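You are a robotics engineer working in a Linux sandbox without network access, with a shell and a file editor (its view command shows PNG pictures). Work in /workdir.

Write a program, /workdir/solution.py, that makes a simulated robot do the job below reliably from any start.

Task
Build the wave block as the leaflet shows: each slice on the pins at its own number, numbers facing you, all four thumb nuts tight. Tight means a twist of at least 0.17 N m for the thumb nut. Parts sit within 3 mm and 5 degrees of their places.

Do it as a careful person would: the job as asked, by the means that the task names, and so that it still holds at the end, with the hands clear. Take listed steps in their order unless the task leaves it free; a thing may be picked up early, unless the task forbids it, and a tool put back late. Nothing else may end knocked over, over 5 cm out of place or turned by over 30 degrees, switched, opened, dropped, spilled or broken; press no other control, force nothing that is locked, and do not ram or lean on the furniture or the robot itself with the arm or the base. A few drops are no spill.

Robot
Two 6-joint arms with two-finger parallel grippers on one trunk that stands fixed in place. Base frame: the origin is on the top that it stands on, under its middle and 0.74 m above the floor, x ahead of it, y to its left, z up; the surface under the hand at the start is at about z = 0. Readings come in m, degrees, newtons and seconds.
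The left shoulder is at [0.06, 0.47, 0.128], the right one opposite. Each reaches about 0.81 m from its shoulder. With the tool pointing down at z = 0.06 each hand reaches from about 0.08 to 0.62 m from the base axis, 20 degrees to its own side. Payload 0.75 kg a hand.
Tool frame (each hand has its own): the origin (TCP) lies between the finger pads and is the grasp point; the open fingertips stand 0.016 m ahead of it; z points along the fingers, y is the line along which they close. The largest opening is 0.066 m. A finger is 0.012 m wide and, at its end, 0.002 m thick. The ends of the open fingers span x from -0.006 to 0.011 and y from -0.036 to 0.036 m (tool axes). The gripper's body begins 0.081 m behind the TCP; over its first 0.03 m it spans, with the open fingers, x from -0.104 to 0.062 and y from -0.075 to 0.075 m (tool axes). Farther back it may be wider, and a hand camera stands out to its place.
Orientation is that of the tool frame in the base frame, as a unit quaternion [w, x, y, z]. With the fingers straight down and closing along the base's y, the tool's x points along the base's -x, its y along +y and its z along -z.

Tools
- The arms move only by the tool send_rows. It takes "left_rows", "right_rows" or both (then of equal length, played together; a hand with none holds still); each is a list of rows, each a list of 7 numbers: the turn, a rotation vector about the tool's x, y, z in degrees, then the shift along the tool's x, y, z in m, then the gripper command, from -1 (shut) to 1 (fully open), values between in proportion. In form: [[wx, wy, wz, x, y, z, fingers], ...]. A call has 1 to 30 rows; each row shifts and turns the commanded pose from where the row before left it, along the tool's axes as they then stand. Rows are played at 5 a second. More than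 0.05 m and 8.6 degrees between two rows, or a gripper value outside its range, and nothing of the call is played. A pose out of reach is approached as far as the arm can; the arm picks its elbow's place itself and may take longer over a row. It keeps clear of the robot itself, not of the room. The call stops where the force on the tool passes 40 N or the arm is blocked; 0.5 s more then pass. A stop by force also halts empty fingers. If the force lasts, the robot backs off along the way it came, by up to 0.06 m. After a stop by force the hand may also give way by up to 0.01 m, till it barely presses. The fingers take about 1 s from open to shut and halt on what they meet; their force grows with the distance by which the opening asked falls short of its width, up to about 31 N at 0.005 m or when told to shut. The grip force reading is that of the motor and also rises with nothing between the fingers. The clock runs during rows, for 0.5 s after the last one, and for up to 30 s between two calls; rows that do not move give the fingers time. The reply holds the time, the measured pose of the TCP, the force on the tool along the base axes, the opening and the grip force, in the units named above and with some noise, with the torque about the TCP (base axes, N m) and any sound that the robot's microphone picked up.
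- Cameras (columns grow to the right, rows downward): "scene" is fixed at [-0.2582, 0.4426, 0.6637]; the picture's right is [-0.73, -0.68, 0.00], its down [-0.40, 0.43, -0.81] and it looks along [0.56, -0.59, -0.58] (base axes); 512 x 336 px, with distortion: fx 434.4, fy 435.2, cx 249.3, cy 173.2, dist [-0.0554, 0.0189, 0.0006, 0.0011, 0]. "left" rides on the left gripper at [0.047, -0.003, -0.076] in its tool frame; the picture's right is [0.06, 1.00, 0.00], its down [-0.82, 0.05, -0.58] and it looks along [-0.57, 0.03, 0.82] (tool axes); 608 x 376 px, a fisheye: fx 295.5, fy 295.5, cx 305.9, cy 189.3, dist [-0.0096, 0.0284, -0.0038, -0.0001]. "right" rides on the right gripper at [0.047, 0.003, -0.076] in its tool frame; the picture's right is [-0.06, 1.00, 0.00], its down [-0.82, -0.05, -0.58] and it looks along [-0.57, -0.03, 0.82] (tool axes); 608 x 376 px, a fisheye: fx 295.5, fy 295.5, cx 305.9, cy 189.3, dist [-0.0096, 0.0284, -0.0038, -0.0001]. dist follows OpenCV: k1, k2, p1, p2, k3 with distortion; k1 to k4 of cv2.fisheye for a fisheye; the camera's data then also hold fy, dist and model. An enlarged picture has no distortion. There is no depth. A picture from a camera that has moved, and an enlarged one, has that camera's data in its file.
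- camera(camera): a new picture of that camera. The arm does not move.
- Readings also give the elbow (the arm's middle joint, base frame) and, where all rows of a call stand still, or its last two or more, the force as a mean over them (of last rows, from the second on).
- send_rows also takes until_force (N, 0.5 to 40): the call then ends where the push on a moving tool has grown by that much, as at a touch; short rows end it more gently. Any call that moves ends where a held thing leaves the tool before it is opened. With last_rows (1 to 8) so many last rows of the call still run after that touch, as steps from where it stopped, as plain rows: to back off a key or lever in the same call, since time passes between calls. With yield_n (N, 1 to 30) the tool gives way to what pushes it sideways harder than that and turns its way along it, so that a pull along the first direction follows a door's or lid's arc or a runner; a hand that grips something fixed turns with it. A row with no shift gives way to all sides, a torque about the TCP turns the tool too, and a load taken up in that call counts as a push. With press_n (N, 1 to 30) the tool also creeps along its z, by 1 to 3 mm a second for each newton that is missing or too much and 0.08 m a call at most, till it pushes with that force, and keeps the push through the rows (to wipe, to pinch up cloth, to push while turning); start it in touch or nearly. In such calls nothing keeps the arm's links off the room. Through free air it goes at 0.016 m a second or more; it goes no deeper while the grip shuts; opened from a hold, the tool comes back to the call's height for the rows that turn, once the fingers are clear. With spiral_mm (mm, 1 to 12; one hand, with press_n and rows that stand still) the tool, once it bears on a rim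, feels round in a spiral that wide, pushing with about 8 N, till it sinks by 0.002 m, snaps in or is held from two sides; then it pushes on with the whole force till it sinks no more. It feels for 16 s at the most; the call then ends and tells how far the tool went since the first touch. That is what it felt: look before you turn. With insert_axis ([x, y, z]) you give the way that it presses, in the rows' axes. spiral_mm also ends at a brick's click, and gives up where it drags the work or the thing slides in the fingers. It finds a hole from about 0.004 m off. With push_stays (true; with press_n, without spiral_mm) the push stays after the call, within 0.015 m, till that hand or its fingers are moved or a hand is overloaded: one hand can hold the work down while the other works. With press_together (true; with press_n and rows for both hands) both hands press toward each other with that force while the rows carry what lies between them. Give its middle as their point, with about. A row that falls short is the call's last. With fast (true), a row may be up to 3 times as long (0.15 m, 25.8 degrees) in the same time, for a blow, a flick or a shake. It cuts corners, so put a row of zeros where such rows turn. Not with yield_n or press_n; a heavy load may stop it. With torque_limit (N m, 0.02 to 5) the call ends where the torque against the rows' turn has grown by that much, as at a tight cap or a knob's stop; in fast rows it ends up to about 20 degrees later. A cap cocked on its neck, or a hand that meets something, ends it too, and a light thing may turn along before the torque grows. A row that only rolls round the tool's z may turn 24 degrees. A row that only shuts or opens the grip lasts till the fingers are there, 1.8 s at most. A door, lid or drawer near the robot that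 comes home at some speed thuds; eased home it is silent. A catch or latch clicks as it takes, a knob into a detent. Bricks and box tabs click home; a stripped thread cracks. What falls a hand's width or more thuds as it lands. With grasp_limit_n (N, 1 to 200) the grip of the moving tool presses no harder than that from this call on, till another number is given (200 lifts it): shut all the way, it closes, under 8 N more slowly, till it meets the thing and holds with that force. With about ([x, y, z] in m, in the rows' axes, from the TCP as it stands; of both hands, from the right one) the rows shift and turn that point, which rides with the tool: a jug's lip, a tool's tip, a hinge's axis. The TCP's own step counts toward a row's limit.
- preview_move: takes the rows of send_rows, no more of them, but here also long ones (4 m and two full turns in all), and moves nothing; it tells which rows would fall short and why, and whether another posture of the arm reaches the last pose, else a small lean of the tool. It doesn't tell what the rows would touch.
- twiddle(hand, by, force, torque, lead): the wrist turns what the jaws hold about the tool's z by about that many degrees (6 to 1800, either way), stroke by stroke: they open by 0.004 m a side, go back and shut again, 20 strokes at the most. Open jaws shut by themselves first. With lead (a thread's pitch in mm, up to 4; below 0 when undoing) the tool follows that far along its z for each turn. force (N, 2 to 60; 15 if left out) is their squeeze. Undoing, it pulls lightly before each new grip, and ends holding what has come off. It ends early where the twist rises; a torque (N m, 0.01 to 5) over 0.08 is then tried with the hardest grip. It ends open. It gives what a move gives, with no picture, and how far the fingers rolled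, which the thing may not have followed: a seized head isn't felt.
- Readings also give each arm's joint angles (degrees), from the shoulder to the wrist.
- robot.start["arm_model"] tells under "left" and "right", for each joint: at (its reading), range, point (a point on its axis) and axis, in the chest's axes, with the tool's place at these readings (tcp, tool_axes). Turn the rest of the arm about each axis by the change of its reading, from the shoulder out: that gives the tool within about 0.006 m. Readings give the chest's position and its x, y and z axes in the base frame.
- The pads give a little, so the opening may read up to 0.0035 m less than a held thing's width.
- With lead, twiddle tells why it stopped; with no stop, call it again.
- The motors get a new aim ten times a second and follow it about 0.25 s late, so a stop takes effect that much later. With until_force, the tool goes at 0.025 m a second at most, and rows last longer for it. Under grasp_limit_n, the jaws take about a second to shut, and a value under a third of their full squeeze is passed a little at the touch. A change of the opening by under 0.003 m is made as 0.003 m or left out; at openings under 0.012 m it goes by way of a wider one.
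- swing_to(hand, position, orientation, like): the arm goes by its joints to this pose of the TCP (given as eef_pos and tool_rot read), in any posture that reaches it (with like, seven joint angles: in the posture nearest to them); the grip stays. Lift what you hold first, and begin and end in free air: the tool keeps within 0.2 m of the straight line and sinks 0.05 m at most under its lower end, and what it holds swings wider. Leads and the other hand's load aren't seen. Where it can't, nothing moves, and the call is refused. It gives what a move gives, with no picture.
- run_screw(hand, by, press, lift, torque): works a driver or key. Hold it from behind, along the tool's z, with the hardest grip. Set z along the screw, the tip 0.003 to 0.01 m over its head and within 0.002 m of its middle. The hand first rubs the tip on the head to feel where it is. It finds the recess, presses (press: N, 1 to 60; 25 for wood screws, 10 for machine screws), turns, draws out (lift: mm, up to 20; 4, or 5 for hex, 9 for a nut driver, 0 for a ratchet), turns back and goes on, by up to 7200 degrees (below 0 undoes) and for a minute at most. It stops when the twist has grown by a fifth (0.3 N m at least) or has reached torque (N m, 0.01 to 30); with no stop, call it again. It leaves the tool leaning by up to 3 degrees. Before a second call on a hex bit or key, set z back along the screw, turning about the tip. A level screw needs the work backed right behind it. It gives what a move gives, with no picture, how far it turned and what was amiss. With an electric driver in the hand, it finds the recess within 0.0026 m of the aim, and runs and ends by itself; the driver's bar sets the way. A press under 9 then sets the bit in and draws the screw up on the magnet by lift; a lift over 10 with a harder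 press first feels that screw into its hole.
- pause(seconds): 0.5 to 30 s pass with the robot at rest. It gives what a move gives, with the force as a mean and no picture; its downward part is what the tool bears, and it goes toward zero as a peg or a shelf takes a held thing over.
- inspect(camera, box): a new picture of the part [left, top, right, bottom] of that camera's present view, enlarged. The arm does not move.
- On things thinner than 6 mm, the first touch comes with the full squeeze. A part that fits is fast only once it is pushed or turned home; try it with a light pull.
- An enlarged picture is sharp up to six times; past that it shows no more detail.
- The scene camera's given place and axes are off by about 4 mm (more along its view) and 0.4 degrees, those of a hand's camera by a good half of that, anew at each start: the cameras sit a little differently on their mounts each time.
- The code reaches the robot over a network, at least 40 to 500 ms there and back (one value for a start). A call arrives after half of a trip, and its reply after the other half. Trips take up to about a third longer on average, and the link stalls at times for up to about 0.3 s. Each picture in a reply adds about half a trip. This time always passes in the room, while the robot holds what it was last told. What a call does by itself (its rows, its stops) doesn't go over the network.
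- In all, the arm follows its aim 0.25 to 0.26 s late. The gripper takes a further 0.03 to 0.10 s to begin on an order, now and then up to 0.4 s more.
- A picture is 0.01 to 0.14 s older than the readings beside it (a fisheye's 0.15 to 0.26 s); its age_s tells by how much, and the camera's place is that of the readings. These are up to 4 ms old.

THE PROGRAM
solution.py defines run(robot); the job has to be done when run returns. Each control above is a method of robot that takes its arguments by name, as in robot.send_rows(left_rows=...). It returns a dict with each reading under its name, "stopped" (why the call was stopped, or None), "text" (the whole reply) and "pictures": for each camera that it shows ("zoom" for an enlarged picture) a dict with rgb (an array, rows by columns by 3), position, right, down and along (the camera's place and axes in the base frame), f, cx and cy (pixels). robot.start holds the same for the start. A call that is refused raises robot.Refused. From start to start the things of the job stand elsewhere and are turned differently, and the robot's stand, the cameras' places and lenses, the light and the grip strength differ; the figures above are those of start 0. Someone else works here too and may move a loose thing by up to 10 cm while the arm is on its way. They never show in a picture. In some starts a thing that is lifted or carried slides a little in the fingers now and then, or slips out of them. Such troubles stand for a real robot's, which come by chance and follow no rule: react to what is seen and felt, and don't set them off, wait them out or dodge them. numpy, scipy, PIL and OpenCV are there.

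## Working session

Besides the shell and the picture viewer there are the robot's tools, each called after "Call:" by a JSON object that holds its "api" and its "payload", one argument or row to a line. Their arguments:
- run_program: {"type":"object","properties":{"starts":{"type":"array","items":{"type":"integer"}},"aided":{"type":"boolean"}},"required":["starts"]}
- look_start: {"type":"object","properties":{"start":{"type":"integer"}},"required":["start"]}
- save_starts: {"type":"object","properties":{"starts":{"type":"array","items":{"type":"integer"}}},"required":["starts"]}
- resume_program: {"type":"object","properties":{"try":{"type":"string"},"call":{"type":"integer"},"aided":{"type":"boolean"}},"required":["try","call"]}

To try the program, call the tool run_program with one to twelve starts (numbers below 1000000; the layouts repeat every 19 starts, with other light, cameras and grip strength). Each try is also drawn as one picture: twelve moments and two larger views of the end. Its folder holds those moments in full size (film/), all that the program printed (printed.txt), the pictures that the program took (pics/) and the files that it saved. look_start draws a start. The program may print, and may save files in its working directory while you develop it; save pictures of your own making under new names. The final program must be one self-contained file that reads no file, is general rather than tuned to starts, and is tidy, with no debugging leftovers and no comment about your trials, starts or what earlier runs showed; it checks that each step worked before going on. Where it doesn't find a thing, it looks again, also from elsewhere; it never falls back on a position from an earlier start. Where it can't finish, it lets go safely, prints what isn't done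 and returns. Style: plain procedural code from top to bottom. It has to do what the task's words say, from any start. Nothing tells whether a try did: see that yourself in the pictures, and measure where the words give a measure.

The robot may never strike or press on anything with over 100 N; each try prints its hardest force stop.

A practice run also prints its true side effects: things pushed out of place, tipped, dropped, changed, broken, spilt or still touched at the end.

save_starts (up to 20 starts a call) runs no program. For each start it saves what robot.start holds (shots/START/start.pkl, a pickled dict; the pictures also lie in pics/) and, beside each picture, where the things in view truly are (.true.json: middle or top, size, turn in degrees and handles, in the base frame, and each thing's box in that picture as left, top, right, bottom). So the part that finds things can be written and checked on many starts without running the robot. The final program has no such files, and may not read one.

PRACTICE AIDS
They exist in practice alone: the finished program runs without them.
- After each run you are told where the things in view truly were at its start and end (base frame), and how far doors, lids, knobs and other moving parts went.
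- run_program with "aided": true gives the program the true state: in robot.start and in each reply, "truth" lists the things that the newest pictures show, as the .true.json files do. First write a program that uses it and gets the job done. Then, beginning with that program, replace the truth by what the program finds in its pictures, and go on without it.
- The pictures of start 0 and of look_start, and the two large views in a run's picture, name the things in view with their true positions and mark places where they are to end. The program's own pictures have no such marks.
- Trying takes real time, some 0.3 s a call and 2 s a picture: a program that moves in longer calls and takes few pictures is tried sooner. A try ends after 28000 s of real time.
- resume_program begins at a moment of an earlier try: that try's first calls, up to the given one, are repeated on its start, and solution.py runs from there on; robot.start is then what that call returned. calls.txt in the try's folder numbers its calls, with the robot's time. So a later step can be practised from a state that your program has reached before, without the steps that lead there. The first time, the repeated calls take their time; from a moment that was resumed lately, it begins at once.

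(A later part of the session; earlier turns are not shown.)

```bash
cd /workdir; cat src/00_head.py src/05_constants.py src/60_find.py src/85_recover.py
```

```text
import math

import cv2
import numpy as np
from scipy.optimize import least_squares, linear_sum_assignment
from scipy.spatial import ConvexHull
from scipy.spatial.transform import Rotation

# The kit (m).
WAVE = np.array([64.3, 72.8, 77.0, 75.8, 70.5, 63.2, 56.9, 54.8, 58.1, 66.0, 76.1, 85.3, 90.6]) / 1000
SLICE_HALF_THICKNESS, SLICE_HALF_FOOT, SLICE_HALF_BODY = 0.009, 0.039, 0.022
FOOT_HEIGHT = 0.0147
SLICE_HOLE_RADIUS, STUD_HOLE_RADIUS = 0.0034, 0.0036
SPACER_HALF_WIDTH, SPACER_HALF_LENGTH = 0.0109, 0.0409
BAR_HALF_WIDTH, BAR_HALF_LENGTH = 0.007, 0.163
NUT_HEIGHT, NUT_RADIUS, NUT_FACE_RADIUS, NUT_HOLE_RADIUS = 0.016, 0.012, 0.011, 0.0033
NUT_COLLAR, NUT_COLLAR_RADIUS = 0.006, 0.0075
PLATE_HEIGHT, PLATE_HALF_LENGTH, PLATE_FRONT, PLATE_BACK = 0.0138, 0.1836, -0.0619, 0.0487
STRIP_HALF_LENGTH, STRIP_FRONT, STRIP_BACK = 0.120, -0.059, -0.043
PIN_PITCH, ROW_HALF_SPACING, STUD_X = 0.019, 0.0305, 0.150
PIN_HEIGHT, STUD_HEIGHT = 0.0119, 0.038
PIN_PROFILE = [(0.00295, 0.0), (0.00295, 0.0102), (0.00175, PIN_HEIGHT)]
STUD_PROFILE = [(0.003, 0.0), (0.003, 0.037), (0.002, STUD_HEIGHT)]
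LEAFLET_HALF_WIDTH, LEAFLET_TOP, LEAFLET_DEPTH = 0.211, (0.125, 0.272), 0.16
KIT = {"slice": 12, "spacer": 2, "bar": 2, "nut": 4}

# How high over its seat each kind of part meets its pins or studs (m).
ENTRY = {"slice": PIN_HEIGHT, "spacer": STUD_HEIGHT, "bar": STUD_HEIGHT - FOOT_HEIGHT,
         "nut": STUD_HEIGHT - 2 * FOOT_HEIGHT}

# The ways in which a part may lie: the direction of its own that points up, the way that it is tipped into from there,
# and the point at which the pads take it for that, with its width there (m).
UPRIGHT = ((0, 0, 1), 0, None, None)
LIES = {"slice": [UPRIGHT, ((1, 0, 0), 0, (0.002, 0, 0.036), 2 * SLICE_HALF_BODY)],
        "spacer": [UPRIGHT, ((0, 1, 0), 0, (0, 0.022, 0.0105), 2 * SPACER_HALF_WIDTH),
                   ((1, 0, 0), 1, (0.001, 0.022, FOOT_HEIGHT / 2), FOOT_HEIGHT)],
        "bar": [UPRIGHT],
        "nut": [UPRIGHT, ((1, 0, 0), 0, (0, 0, 0.0105), 2 * NUT_RADIUS),
                ((0, 0, -1), 1, (0, 0, 0.0055), 2 * NUT_RADIUS), ((0.8, 0, 0.6), 0, (0, 0, 0.0105), 2 * NUT_RADIUS)]}

# The printed figures as strokes (mm), and how warm the white, grey and blue slices look beside the table.
FIGURES = {
    "0": [[(0, 5.5), (2.3, 4), (3.1, 0), (2.3, -4), (0, -5.5), (-2.3, -4), (-3.1, 0), (-2.3, 4), (0, 5.5)]],
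    "1": [[(-3, 3.3), (0.3, 5.4), (0.3, -5.4)], [(-3.1, -5.4), (3.4, -5.4)]],
    "2": [[(-3, 3), (-2, 5), (0, 5.5), (2.2, 4.8), (3, 3), (2, 0.6), (-1.5, -2.4), (-3.2, -5.4), (3.5, -5.4)]],
    "3": [[(-3, 3.4), (-1.8, 5.1), (0, 5.5), (2.3, 4.7), (2.8, 2.8), (1.6, 0.7), (-0.7, 0.1), (1.6, -0.3),
           (3.2, -2.6), (2.3, -4.8), (0, -5.5), (-2.2, -4.8), (-3.3, -3)]],
    "4": [[(2, -5.6), (2, 5.4), (1, 5.4), (-3.8, -2.6), (4, -2.6)]],
    "5": [[(3, 5.4), (-2.5, 5.4), (-2.9, 0), (0, 1.2), (2.4, 0.3), (3.3, -2), (2.3, -4.7), (0, -5.5),
           (-2.2, -4.8), (-3.2, -3.2)]],
    "6": [[(2.8, 4), (1.5, 5.3), (0, 5.5), (-2.2, 4), (-3.1, 0), (-2.3, -4.2), (0, -5.5), (2.3, -4.6), (3.2, -2),
           (2.3, 0.4), (0.2, 1.2), (-2.8, -0.5)]],
    "7": [[(-3.4, 5.4), (3.2, 5.4), (0.2, 0), (-1, -5.6)]],
    "8": [[(0, 0.3), (-2.3, 1.3), (-2.8, 3.2), (-1.8, 5.1), (1.8, 5.1), (2.8, 3.2), (2.3, 1.3), (0, 0.3), (-2.6, -0.8),
           (-3.2, -2.8), (-2, -5.1), (2, -5.1), (3.2, -2.8), (2.6, -0.8), (0, 0.3)]],
    "9": [[(-2.8, -4), (-1.5, -5.3), (0, -5.5), (2.2, -4), (3.1, 0), (2.3, 4.2), (0, 5.5), (-2.3, 4.6), (-3.2, 2),
           (-2.3, -0.4), (-0.2, -1.2), (2.8, 0.5)]],
}
SLICE_WARMTH = {1: 0.33, 2: 0.09, 0: -0.28}

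# The hand (m, tool frame; a finger's y counts outward from its pad).
HANDS = ("left", "right")
FULL_GAP = 0.066
FINGER_EDGES = np.array([[8.35, 0.47, 18.46], [-1.6, 0.09, 17.5], [16.2, 18.0, -21.2], [-20.5, 5.3, -34.2]]) / 1000
FINGER_SECTIONS = np.array([[-2.5, 9, 0, 2.5, 18], [-10, 13, 1.8, 11, -2], [-17, 18, 3.7, 18.5, -21],
                            [-27, 31, 6.5, 26, -46], [-27, 31, 7.5, 26, -56], [-22, 24, 8, 26, -68]]) / 1000
HAND_BOXES = np.array([[-22, 24, -75, 75, -94, -68], [20, 62, -16, 16, -98, -72],
                       [-104, -25, -26, 26, -138, -90], [-32, 32, -32, 32, -230, -90]]) / 1000
PAD = np.array([0.003, 0.0, 0.012])
CAMERA_PLACE = np.array([0.047, 0.0, -0.076])

# The arm (m and degrees), with the joints of both arms counted the same way round.
UPPER_ARM, FOREARM, WRIST_TO_TCP, STRAIGHT_ELBOW = np.array([0.05955, 0.0, 0.3]), 0.3, 0.2, 12.0
JOINT_LOW = np.array([-120.0, -95.0, 16.0, -95.0, 14.0, -170.0])
JOINT_HIGH = np.array([120.0, 66.0, 166.0, 95.0, 122.0, 170.0])
JOINT_FRICTION = np.array([0.16, 0.4, 0.4, 0.16, 0.17, 0.16])
FRICTION_PER_LEVER, SAG_PER_LEVER = np.array([0, 1.9, 0, 0, 0, 0]), np.array([0, 3.9, 1.0, 0, 0, 0])
TRUNK_PROFILE = [(0.062, 0.0), (0.062, 0.8)]
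BASE_PROFILES = [(0.095, 0.0), (0.117, 0.045), (0.117, 0.092)], [(0.074, 0.0), (0.074, 0.18)]
ROW_SHIFT, ROW_TURN, ROWS_PER_CALL = 0.048, 8.4, 30
DOWN = np.diag([-1.0, 1.0, -1.0])

# Still rows before a picture: it is older than its readings, and a stretched arm takes a while to come to rest.
CALM_ROWS = 3

# Beyond this distance from its shoulder (m) an arm is rather unsteady for putting a part onto pins.
STEADY_REACH = 0.53

# An upward or downward force reading of this size (N) is more than the joints' friction.
BEYOND_FRICTION = 10.5

# The top on which the work lies (m).
WORK_AREA, MAP_CELL, CLUTTER_CELL = (0.02, 0.74, -0.62, 0.46), 0.002, 0.004
HOME, TRAVEL_ROOM, TRAVEL_HEIGHT = np.array([0.26, 0.0, 0.27]), 0.016, 0.105

# How far a hand may draw back along its fingers before it rises (m).
BACKS = (0.0, 0.03, 0.06)

# Points of the table that each hand looks at first (m), with the camera's yaw and lean (degrees).
SURVEY = {
    "right": [(0.27, -0.17, 0, 10), (0.23, -0.1, 20, 0), (0.3, -0.04, 90, 0), (0.28, -0.16, 90, 15),
              (0.3, -0.28, 100, 10), (0.17, -0.25, 75, 10), (0.4, -0.15, 0, 5), (0.52, -0.13, 10, -20),
              (0.55, -0.42, 0, -15), (0.44, -0.45, 0, 5), (0.33, -0.44, 0, 10), (0.25, -0.47, 0, 22),
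              (0.35, -0.53, -90, 5), (0.35, -0.41, -90, 10), (0.33, -0.27, -80, 25)],
    "left": [(0.28, -0.09, -35, -12), (0.22, 0.02, -5, 5), (0.28, -0.13, -90, -20), (0.29, 0.0, -90, 0),
             (0.15, 0.08, -60, 10), (0.33, 0.1, -100, 10), (0.38, 0.22, -90, 10), (0.3, 0.16, 0, 12),
             (0.42, 0.12, 0, 5), (0.54, 0.15, 0, -18), (0.38, 0.34, -20, 10), (0.36, 0.1, 60, 25)],
}

# How far each finger stands off a part before it is taken and after it is seated (m), and what a regrasp costs.
PICK_SLACK, TIGHT_SLACK, SEAT_SLACK, REGRASP_COST = 0.007, 0.004, 0.003, 3.0

# To roll a bar over, the fingertips press this hard (N), this far past its middle, and are drawn on this far (m).
ROLL_FORCE, ROLL_START, ROLL_STROKE = 12, 0.0045, 0.022

# The share of a thing's edges that a picture has to show for it to count as seen, and under which it is gone.
SEEN, GONE = 0.42, 0.25

# Turning a nut: the TCP's height over the bar and the fingers' opening (m), and the strokes to choose from (degrees).
NUT_TOOL_HEIGHT, NUT_GAP, STROKES = 0.023, 0.031, (135, 90, 45)

# For the last, hard twist the nut's axis lies this far along the tool's x, in the middle of the pads (m).
NUT_ON_PADS = 0.0025

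# A nut that comes to a stop before it has been turned this far (degrees) hasn't run down its thread.
LEAST_TURN = 1080

# Twists as they are read, with the wrist's friction (N m): a nut that has come down, is tight, and needs no more.
SNUG, TIGHT, FIRM = 0.14, 0.21, 0.30

# ---------------------------------------------------------------- finding the parts

def tones_of(colours):
    """Red against blue, green against both, and brightness, all as logarithms."""
    red, green, blue = np.moveaxis(np.log(colours + 4), -1, 0)
    return np.stack([red - blue, green - (red + blue) / 2, green], -1)


def learn_table_tone(job, hand):
    """The commonest colour that this hand's camera has seen around the plate is the table's."""
    grid = level_grid(0.08, 0.5, -0.5, 0.3, 0, 0.004)
    grid = grid[~np.all(np.abs(carry(inverse(job["plate"]), grid)[..., :2]) < (0.2, 0.08), axis=-1)]
    tones = []
    for view in job["views"]:
        if view["hand"] == hand:
            pixels = pixels_of(view, grid)
            tones.append(tones_of(sample(view["image"], pixels)[sample(view["clear"], pixels, True) > 0]))
    tones = np.vstack(tones)
    tone = np.median(tones, axis=0)
    for width in (0.15, 0.08, 0.05):
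        tone = np.median(tones[np.abs(tones[:, 0] - tone[0]) < width], axis=0)
    job["arms"][hand]["table tone"] = tone.astype(np.float32)


def colour_maps(job, view):
    """For each pixel, how surely it shows the bare table, something red and something of brass."""
    if "colours" not in view:
        warmth, green, light = np.moveaxis(tones_of(view["image"]) - job["arms"][view["hand"]]["table tone"], -1, 0)
        smooth = cv2.GaussianBlur(warmth, (0, 0), 1.0)
        table = np.clip(np.minimum((0.06 - smooth) / 0.03, (smooth + 0.12) / 0.05), 0, 1)
        table *= np.clip((light + 0.65) / 0.2, 0, 1) * (np.abs(green) < 0.1)
        table = cv2.morphologyEx(table, cv2.MORPH_OPEN, np.ones((3, 3), np.uint8))
        warm = np.clip((warmth - 0.6) / 0.3, 0, 1)
        maps = np.dstack([table, warm * (green < -0.1), warm * (green > 0.05), np.ones_like(table)])
        view["colours"] = np.round(maps * view["clear"][..., None] * 255).astype(np.uint8)
    return view["colours"]


def gather(job, views, grid):
    """For each point: how surely it is free, how red and how brassy it looks, and how often it was seen."""
    free, sums = np.zeros(grid.shape[:-1], np.float32), np.zeros(grid.shape[:-1] + (4,), np.float32)
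    for view in views:
        seen = sample(colour_maps(job, view), pixels_of(view, grid)) / np.float32(255)
        free = np.maximum(free, seen[..., 0])
        sums += seen
    shares = sums[..., :3] / np.maximum(sums[..., 3:], 1)
    return 0.7 * free + 0.3 * np.minimum(2 * shares[..., 0], 1), shares[..., 1], shares[..., 2], sums[..., 3]


def block_pattern(half_x, half_y, yaw, rim_weight=0.8):
    """Weights that average a block's footprint and take off the average of a rim around it."""
    reach = int((math.hypot(half_x, half_y) + 0.012) / MAP_CELL)
    cells = (np.indices((2 * reach + 1,) * 2).transpose(1, 2, 0) - reach) * MAP_CELL
    local = np.abs(cells @ turn("z", yaw)[:2, :2])
    beyond = np.maximum(local[..., 0] - half_x, local[..., 1] - half_y)
    inside, rim = np.clip(0.3 - beyond / MAP_CELL, 0, 1), (beyond > 0.002) & (beyond < 0.009)
    return (inside / inside.sum() - rim_weight * rim / rim.sum()).astype(np.float32)


def likely_places(grid, layers, yaws, least, most=30):
    """The best places of a stack of blocks; a layer is (map, weight, half_x, half_y, shift along y)."""
    scores = []
    for yaw in yaws:
        score = 0
        for occupied, weight, half_x, half_y, shift in layers:
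            match = cv2.filter2D(occupied, -1, block_pattern(half_x, half_y, yaw), borderType=cv2.BORDER_REPLICATE)
            cells = np.round(turn("z", yaw)[:2, 1] * -shift / MAP_CELL).astype(int)
            score = score + weight * np.roll(match, cells, (0, 1))
        scores.append(score)
    best, which = np.max(scores, axis=0), np.argmax(scores, axis=0)
    peaks = np.argwhere((best >= cv2.dilate(best, np.ones((7, 7), np.uint8))) & (best > least))
    places = [(best[x, y], upright(*grid[x, y, :2], 0, yaws[which[x, y]])) for x, y in peaks]
    return sorted(places, key=lambda place: -place[0])[:most]


def best_views(views, shape, pose, blockers, count):
    """The views that show most of a thing at this pose, and largest."""
    points = carry(pose, shape["points"][::4])
    rated = []
    for view in views:
        eye = view["pose"][:3, 3]
        seen = sample(view["clear"], pixels_of(view, points), True) > 0
        if seen.mean() > 0.3:
            share = np.mean(seen & ~hidden(points, eye, blockers))
            sight = eye - pose[:3, 3]
            rated.append((share ** 2 * view["lens"]["f"] * sight[2] / (sight @ sight), share, view))
    return [view for _, share, view in sorted(rated, key=lambda rate: -rate[0])[:count] if share > 0.3]


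def red_along(job, view, line, blockers):
    """Which points of a line the view can see, and which of those look red."""
    pixels = pixels_of(view, line)
    seen = (sample(view["clear"], pixels, True) > 0) & ~hidden(line, view["pose"][:3, 3], blockers)
    return seen, seen & (sample(colour_maps(job, view)[..., 1], pixels) > 127)


def slid_to_ends(job, views, part, pose, blockers):
    """A bar's long edges fit anywhere along it, so its pose is slid to where the views show the red to end."""
    if part["kind"] != "bar":
        return pose
    ys, shifts = np.arange(-0.32, 0.32, 0.002), np.arange(-0.15, 0.151, 0.002)
    line, wrong, reds = carry(pose, ys[:, None] * [0, 1, 0] + [0, 0, FOOT_HEIGHT / 2]), 200 * np.abs(shifts), 0
    for view in views:
        sights = np.abs((line - view["pose"][:3, 3]) @ pose[:3, :3])
        seen, red = red_along(job, view, line, blockers)
        covered = np.abs(ys - shifts[:, None]) < BAR_HALF_LENGTH + BAR_HALF_WIDTH * sights[:, 1] / sights[:, ::2].max(1)
        wrong = wrong + (covered != red) @ (seen * (0.5 + 0.5 * red) / np.sum(sights ** 2, axis=1))
        reds += red.sum()
    return pose @ frame((0, shifts[wrong.argmin()] * (reds > 15), 0))


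def redness(job, views, pose, blockers):
    """The share of a bar at this pose that looks red; the block has long straight edges of its own."""
    line = carry(pose, np.linspace(-STUD_X, STUD_X, 40)[:, None] * [0, 1, 0] + [0, 0, FOOT_HEIGHT / 2])
    seen, red = np.sum([red_along(job, view, line, blockers) for view in views], axis=(0, 2))
    return red / max(seen, 1)


def fit_in_views(job, views, part, guess, blockers, sigma):
    """One pose for all good views, then each view's own; returns the pose, its support and the own fits."""
    shape = part["shape"]
    views = best_views(views, shape, guess, blockers, 4)
    if not views:
        return guess, 0.0, []
    guess = slid_to_ends(job, views, part, guess, blockers)
    pose = fit_pose(views, shape, guess, sigma, blockers, (6, 4, 3, 2))["pose"]
    fits = [(view, fit_pose([view], shape, pose, spread(1.2, 0.5), blockers, (2.5, 1.5))) for view in views]
    supports = sorted(fit["support"] * min(1.0, fit["count"] / 25) for _, fit in fits)
    colour = min(redness(job, views, pose, blockers) / 0.9, 1.0) if part["kind"] == "bar" else 1.0
    return pose, colour * float(np.mean(supports[-2:])), [(view, fit["pose"]) for view, fit in fits]


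def number_pattern(number):
    """The print on a slice's top, in cells of 1 mm over x and y, without the outermost millimetre."""
    canvas = np.zeros((176, 72), np.float32)
    text = str(number)
    size = 1.0 if len(text) == 1 else 0.76
    for index, figure in enumerate(text):
        middle = (9 + 7.4 * (index - (len(text) - 1) / 2), 9)
< truncated lines 270-303 >
...b, kind, spot @ rest_of(job["shapes"][kind], LIES[kind][lie][0]), lie=lie)


def next_lie(part):
    return LIES[part["kind"]][part["lie"]][1]


def at_rest(part):
    return lying_like(part["pose"], part["rest"])


def forget(job, part):
    job["parts"] = [other for other in job["parts"] if other is not part]


def overlap(first, second, depth):
    """Whether two parts would run into each other by more than this depth."""
    for one, other in ((first, second), (second, first)):
        corners = np.vstack([solid["corners"] for solid in one["shape"]["solids"]])
        inner = corners.mean(0) + np.linspace(0, 0.9, 10)[:, None, None] * (corners - corners.mean(0))
        points = carry(inverse(other["pose"]) @ one["pose"], inner.reshape(-1, 3))
        for solid in other["shape"]["solids"]:
            if np.any((points @ solid["planes"][:, :3].T + solid["planes"][:, 3]).max(1) < -depth):
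                return True
    return False


def candidates_in(job, views, area, fallen):
    """What may lie in an area (x0, x1, y0, y1), the likeliest first: kind, spot and ways to lie there (lie, yaw)."""
    grid = level_grid(*area, 0, MAP_CELL).astype(np.float32)
    free, red, brass, seen = gather(job, views, grid + np.float32([0, 0, 0.009]))
    low, high = (1 - free) * (seen > 0.5), 1 - gather(job, views, grid + np.float32([0, 0, 0.04]))[0]
    yaws = np.arange(0, 180, 7.5)
    standing = [(low, 0.5, SLICE_HALF_THICKNESS, SLICE_HALF_FOOT, 0),
                (high, 0.5, SLICE_HALF_THICKNESS, SLICE_HALF_BODY, 0)]
    flat = [(low, 0.5, SLICE_HALF_FOOT, FOOT_HEIGHT / 2, -0.021), (low, 0.7, SLICE_HALF_BODY, 0.02, 0.007)]
    spacer = [(low * (1 - red), 1.0, SPACER_HALF_WIDTH, SPACER_HALF_LENGTH, 0),
              (high, -0.4, SLICE_HALF_THICKNESS, SLICE_HALF_BODY, 0)]
    stacks = [("slice", standing, yaws, [(0, 0)]),
              ("spacer", spacer, yaws, [(0, 0), (2, 90)]),
              ("bar", [(red, 1.0, BAR_HALF_WIDTH, BAR_HALF_LENGTH, 0)], np.arange(0, 180, 2.0), [(0, 0)]),
              ("nut", [(brass, 1.0, 0.85 * NUT_RADIUS, 0.85 * NUT_RADIUS, 0)], [0.0],
               [(0, 0), (2, 0)] + [(lie, yaw) for lie in (1, 3) for yaw in range(0, 360, 20)])]
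    stacks += [("slice", flat, np.arange(0, 360, 7.5), [(1, 0)])] if fallen else []
    found = [(score, kind, spot, ways if fallen else ways[:1]) for kind, layers, turns, ways in stacks
             for score, spot in likely_places(grid, layers, turns, 0.3, 2 * KIT[kind] + 8)]
    return [candidate[1:] for candidate in sorted(found, key=lambda candidate: -candidate[0])]


def examine(job, views, part, others):
    """The part as fitted near its pose, with its number and the support that the views give it."""
    blockers, sigma = bodies_of(others), level_spread(part["pose"], 5, 5)
    part["pose"], support, fits = fit_in_views(job, views, part, part["pose"], blockers, sigma)
    if part["kind"] == "slice" and not part["lie"] and support > 0.4:
        scores = np.sort([number_scores(job, view, pose, blockers) for view, pose in fits], axis=0)
        scores = 0.8 * scores[-1] + 0.2 * scores[-2:].mean(0)
        index, flip = np.unravel_index(np.argmax(scores), scores.shape)
        part.update(number=int(index) + 1, shape=job["shapes"][index + 1])
        part["pose"] = part["pose"] @ upright(0, 0, 0, 180 * flip)
        support = min(support, scores.max())
    return dict(part, support=0.0 if part["lie"] and len(fits) < 2 else support)


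def lacking(parts, kind):
    return KIT[kind] - sum(part["kind"] == kind for part in parts)


def search(job, views, area, known, fallen):
    """The parts that these views show in an area, besides the known ones; with fallen, also such as aren't upright."""
    found, candidates = [], candidates_in(job, views, area, fallen)
    jogs = [(x, y, yaw) for x in (0, 0.005, -0.005) for y in (0, 0.007, -0.007) for yaw in (0, 10, -10)]
    jogs = [upright(x, y, 0, yaw) for x, y, yaw in sorted(jogs, key=np.count_nonzero)]
    for tries, least, most in ((jogs[:1], 0.72, np.inf), (jogs[:7], 0.6, np.inf), (jogs[7:], 0.6, 3)):
        for kind, spot, ways in candidates:
            others = known + found + job["fixtures"]
            if kind in ("bar", "nut") and distances(spot[:3, 3], bodies_of(job["fixtures"][:1])) < 0.002:
                spot = raised(spot, PLATE_HEIGHT)
            guesses = [laid_part(job, kind, lie, spot @ jog @ upright(0, 0, 0, yaw))
                       for jog in (tries if lacking(others, kind) else ()) for lie, yaw in ways]
            if not guesses or not most or any(overlap(guesses[0], other, 0.005) for other in others):
                continue
            most -= 1
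            part = max((examine(job, views, guess, others) for guess in guesses), key=lambda part: part["support"])
            taken = part["number"] and any(other["number"] == part["number"] for other in others)
            if part["support"] > least and not taken and not any(overlap(part, other, 0.002) for other in others):
                found.append(part)
    return found


def find_leaflet(job, views):
    """The leaflet behind the plate as a fixture, or None."""
    grid = level_grid(0.3, 0.8, -0.6, 0.3, 0.002, MAP_CELL).astype(np.float32)
    occupied = cv2.morphologyEx(1 - gather(job, views, grid)[0], cv2.MORPH_CLOSE, np.ones((3, 3), np.uint8))
    layers = [(occupied, 0.5, LEAFLET_HALF_WIDTH, depth, depth) for depth in (0.02, 0.05)]
    shape, best = job["shapes"]["leaflet"], (0.35, None)
    for _, guess in likely_places(grid, layers, np.arange(-120, -59, 2.0), 0.3, 1):
        fit = fit_pose(views, shape, guess, spread((8, 8, 0.5), (1, 0.2, 2)), (), (8, 6, 4, 3))
        note('  leaflet', guess[:2,3], fit['pose'][:2,3], yaw_of(fit['pose']), fit['support'])
        if fit["support"] > best[0]:
            best = fit["support"], new_part(job, "leaflet", upright(*fit["pose"][:2, 3], 0, yaw_of(fit["pose"])))
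    return best[1]


def masked(job, views, bodies):
    """The views with these bodies struck out of them."""
    views = [dict(view, colours=colour_maps(job, view).copy(), clear=view["clear"].copy()) for view in views]
    for view in views:
        for solids, pose in bodies:
            paint(view, solids[:4], pose, view["clear"], 0, 3)
        view["colours"][view["clear"] == 0] = 0
    return views


def map_clutter(job, views):
    """Heights of whatever else stands on the table, as far as the views tell them."""
    grid = level_grid(*WORK_AREA, 0, CLUTTER_CELL).astype(np.float32)
    views = masked(job, views, bodies_of(resting(job)) + job["room"][1:])
    free, _, _, seen = gather(job, views, grid + np.float32([0, 0, 0.012]))
    standing = cv2.morphologyEx(np.uint8((free < 0.3) & (seen > 0.5)), cv2.MORPH_OPEN, np.ones((3, 3), np.uint8)) > 0
    job["standing"] = standing * np.float32(0.025)
    for height in np.arange(0.025, 0.16, 0.015):
        standing &= gather(job, views, grid + np.float32([0, 0, height]))[0] < 0.5
        job["standing"][standing] = height + 0.015
    # What no view sees past, at any height, all the way to the map's side, is the floor beside the table.
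    _, patches = cv2.connectedComponents(np.uint8(job["standing"] > 0))
    for patch in set(patches[:, [0, -1]].ravel()) - {0}:
        if standing[patches == patch].mean() > 0.8:
            job["standing"][(patches == patch) & (grid[..., 0] < 0.62)] = 0
    clear_clutter(job, [])


def clear_clutter(job, views):
    """Strike from the clutter what is a known thing after all, and where these views show the bare table."""
    grid = level_grid(*WORK_AREA, 0.008, CLUTTER_CELL).astype(np.float32)
    cells = np.nonzero(job["standing"])
    if len(cells[0]):
        known = distances(grid[cells], bodies_of(resting(job)) + job["room"], 0.03) < 0.022
        job["standing"][cells] *= ~known & (gather(job, views, grid[cells])[0] < 0.5)
    job["standing"] *= cv2.morphologyEx(np.uint8(job["standing"] > 0), cv2.MORPH_OPEN, np.ones((3, 3), np.uint8))
    job["clutter"] = cv2.dilate(job["standing"], cv2.getStructuringElement(cv2.MORPH_ELLIPSE, (5, 5)))


# ---------------------------------------------------------------- looking again

def viewpoints_for(job, point):
    """Up to four hands and clear poses that show a point on the table, from sides that differ."""
    target, bodies, skin, options = np.append(point[:2], 0.01), bodies_of(resting(job)), hand_skin(job, FULL_GAP), []
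    for hand, arm in job["arms"].items():
        x, y, _ = target - arm["shoulder"]
        for yaw in math.degrees(math.atan2(y, x)) + np.arange(-90, 91, 30):
            for lean in (30, 15, 0, -15, -30, -45):
                tool = viewpoint(target, yaw, lean, 0.28)
                joints, eye = joints_for(arm, tool, 4.0), camera_at(arm, tool)["pose"][:3, 3]
                if (joints is not None and joints[2] > 30 and clearances(job, [tool], skin, bodies)[0][0] > TRAVEL_ROOM
                        and not hidden(target[None], eye, bodies_of(job["fixtures"][1:]) + job["room"])[0]):
                    cost = 0.3 * np.linalg.norm((eye - target)[:2]) + 0.15 * math.hypot(x, y)
                    options.append((hand, tool, np.append(eye, 0.04 * tool[:2, 0]), cost))
    chosen = []
    for _ in range(min(4, len(options))):
        gains = [min([0.13] + [np.linalg.norm(eye - other[2]) for other in chosen]) - cost for *_, eye, cost in options]
        chosen.append(options[np.argmax(gains)])
    return sorted((option[:2] for option in chosen), key=lambda option: option[0])


def look_around(job, point):
    """Views of a place on the table from several sides."""
    views = []
    for hand, tool in viewpoints_for(job, point):
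        make_way_for(job, hand)
        job["arms"][hand]["grip"] = 1.0
        if not travel(job, hand, tool):
            views.append(look(job, hand))
    return views


def find_over_place(job, views, part):
    """Seek a part where it was bound for, seated or aslant on the pins or studs; returns whether it is there."""
    goal = None if part["bound for"] is None else job["plate"] @ part["bound for"]
    if goal is None or np.linalg.norm((goal - part["pose"])[:2, 3]) > 0.04:
        return False
    others, skin = [other for other in job["parts"] if other is not part], part["shape"]["skin"]
    blockers, entry, chance = bodies_of(others + job["fixtures"]), ENTRY[part["kind"]], np.random.default_rng(0)
    sigma = spread((4, 2, 400 * entry), (math.degrees(0.006 / skin[:, 1].max()), 8, 3))
    middle = raised(levelled(part["pose"]), goal[2, 3] + 0.6 * entry)
    guesses, fits = [goal] + [middle @ pose_of(chance.normal(0, sigma)) for _ in range(120)], [(goal, 0.0)]
    for _ in range(3):
        for guess in guesses:
            pose, support, _ = fit_in_views(job, views, part, guess, blockers, spread(4, 4))
            if not any(overlap(dict(part, pose=pose), other, 0.004) for other in others):
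                fits.append((pose, support))
        fits = sorted(fits, key=lambda fit: -fit[1])[:6]
        guesses = [pose @ pose_of(chance.normal(0, sigma / 2)) for pose, _ in fits for _ in range(6)]
    pose, support = fits[0]
    note('  below', name_of(part), support, step_of(inverse(goal) @ pose)/spread(1,1))
    if support < 0.65:
        return False
    part.update(pose=pose, rest=pose, doubtful=False, misread=False)
    if np.linalg.norm(carry(pose, skin) - carry(goal, skin), axis=1).max() < 0.005:
        part.update(pose=goal, place=part["bound for"])
    return True


def check_holes(job, views, bar):
    """A bar is nearly square, and only its holes tell whether it has rolled onto its side."""
    blockers, sigma = bodies_of(resting(job), bar), spread((0.5, 3, 0.5), 0.1)
    fits = [fit_pose([view], job["shapes"]["holes"], pose, sigma, blockers, (4, 2.5, 1.5))
            for view, pose in fit_in_views(job, views, bar, bar["pose"], blockers, spread(2, 1))[2]]
    supports = [fit["support"] for fit in fits if fit["count"] >= 12]
    note('  holes', bar['pose'][:3,3], [(round(fit['support'], 2), fit['count']) for fit in fits])
    if len(supports) >= 2:
        bar["on side"] = max(supports) < 0.55


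def search_again(job, point, views):
    """Check the parts that were around a point against new views, and find the ones that are missing."""
    for part in loose_parts(job):
        if np.linalg.norm(part["pose"][:2, 3] - point[:2]) < 0.15 and not find_over_place(job, views, part):
            others = [other for other in job["parts"] if other is not part and not other["doubtful"]]
            blockers, sigma = bodies_of(others + job["fixtures"]), level_spread(part["pose"], 3, 3)
            pose, support, fits = fit_in_views(job, views, part, at_rest(part), blockers, sigma)
            note('  again', name_of(part), support, len(fits), (pose[:3,3]-part['pose'][:3,3])*1000)
            if support > 0.6 and not part["misread"]:
                part["pose"], part["doubtful"] = pose, False
            elif part["doubtful"] or len(fits) > 1 and support < GONE:
                forget(job, part)
    for reach, far in ((0.16, False), (0.3, True)):
        if any(lacking(job["parts"], kind) for kind in KIT):
            area = (point[0] - reach, point[0] + reach, point[1] - reach, point[1] + reach)
            found = search(job, masked(job, views, bodies_of(job["parts"])), area, job["parts"], True)
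            note('search_again', point[:2], far, len(views), [(name_of(p), p['lie'], p['pose'][:2,3].round(3).tolist(), round(p['support'],2)) for p in found])
            job["parts"] += [dict(part, doubtful=far, misread=far) for part in found]
    for bar in loose_parts(job, "bar"):
        if np.linalg.norm(bar["pose"][:2, 3] - point[:2]) < 0.15:
            check_holes(job, views, bar)
    clear_clutter(job, views)
    checkpoint(job, 'again')


def find_missing(job, kinds, near):
    """Look closely at unexplained things, and then all over the table, till no part of these kinds is missing."""
    _, _, sizes, middles = cv2.connectedComponentsWithStats(np.uint8(job["standing"] > 0))
    patches = [middle[::-1] * CLUTTER_CELL + (WORK_AREA[0], WORK_AREA[2])
               for size, middle in zip(sizes[1:, cv2.CC_STAT_AREA], middles[1:]) if size < 600]
    places = [np.array([x, y]) for x in (0.1, 0.28, 0.46) for y in (-0.46, -0.28, -0.1, 0.08, 0.26)]
    patches, places = (sorted(points, key=lambda point: np.linalg.norm(point - near)) for points in (patches, places))
    note('missing', {k: lacking(job['parts'], k) for k in kinds}, np.array(patches))
    for point in patches[:4] + places:
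        if not any(lacking(job["parts"], kind) for kind in kinds):
            return
        search_again(job, point, look_around(job, point))
        clear_doubts(job)


def clear_doubts(job):
    """Look again at each loose part that may not be where or what it is thought to be."""
    for _ in range(8):
        points = [part["pose"][:2, 3] for part in loose_parts(job) if part["doubtful"]]
        if points:
            search_again(job, points[0], look_around(job, points[0]))
```

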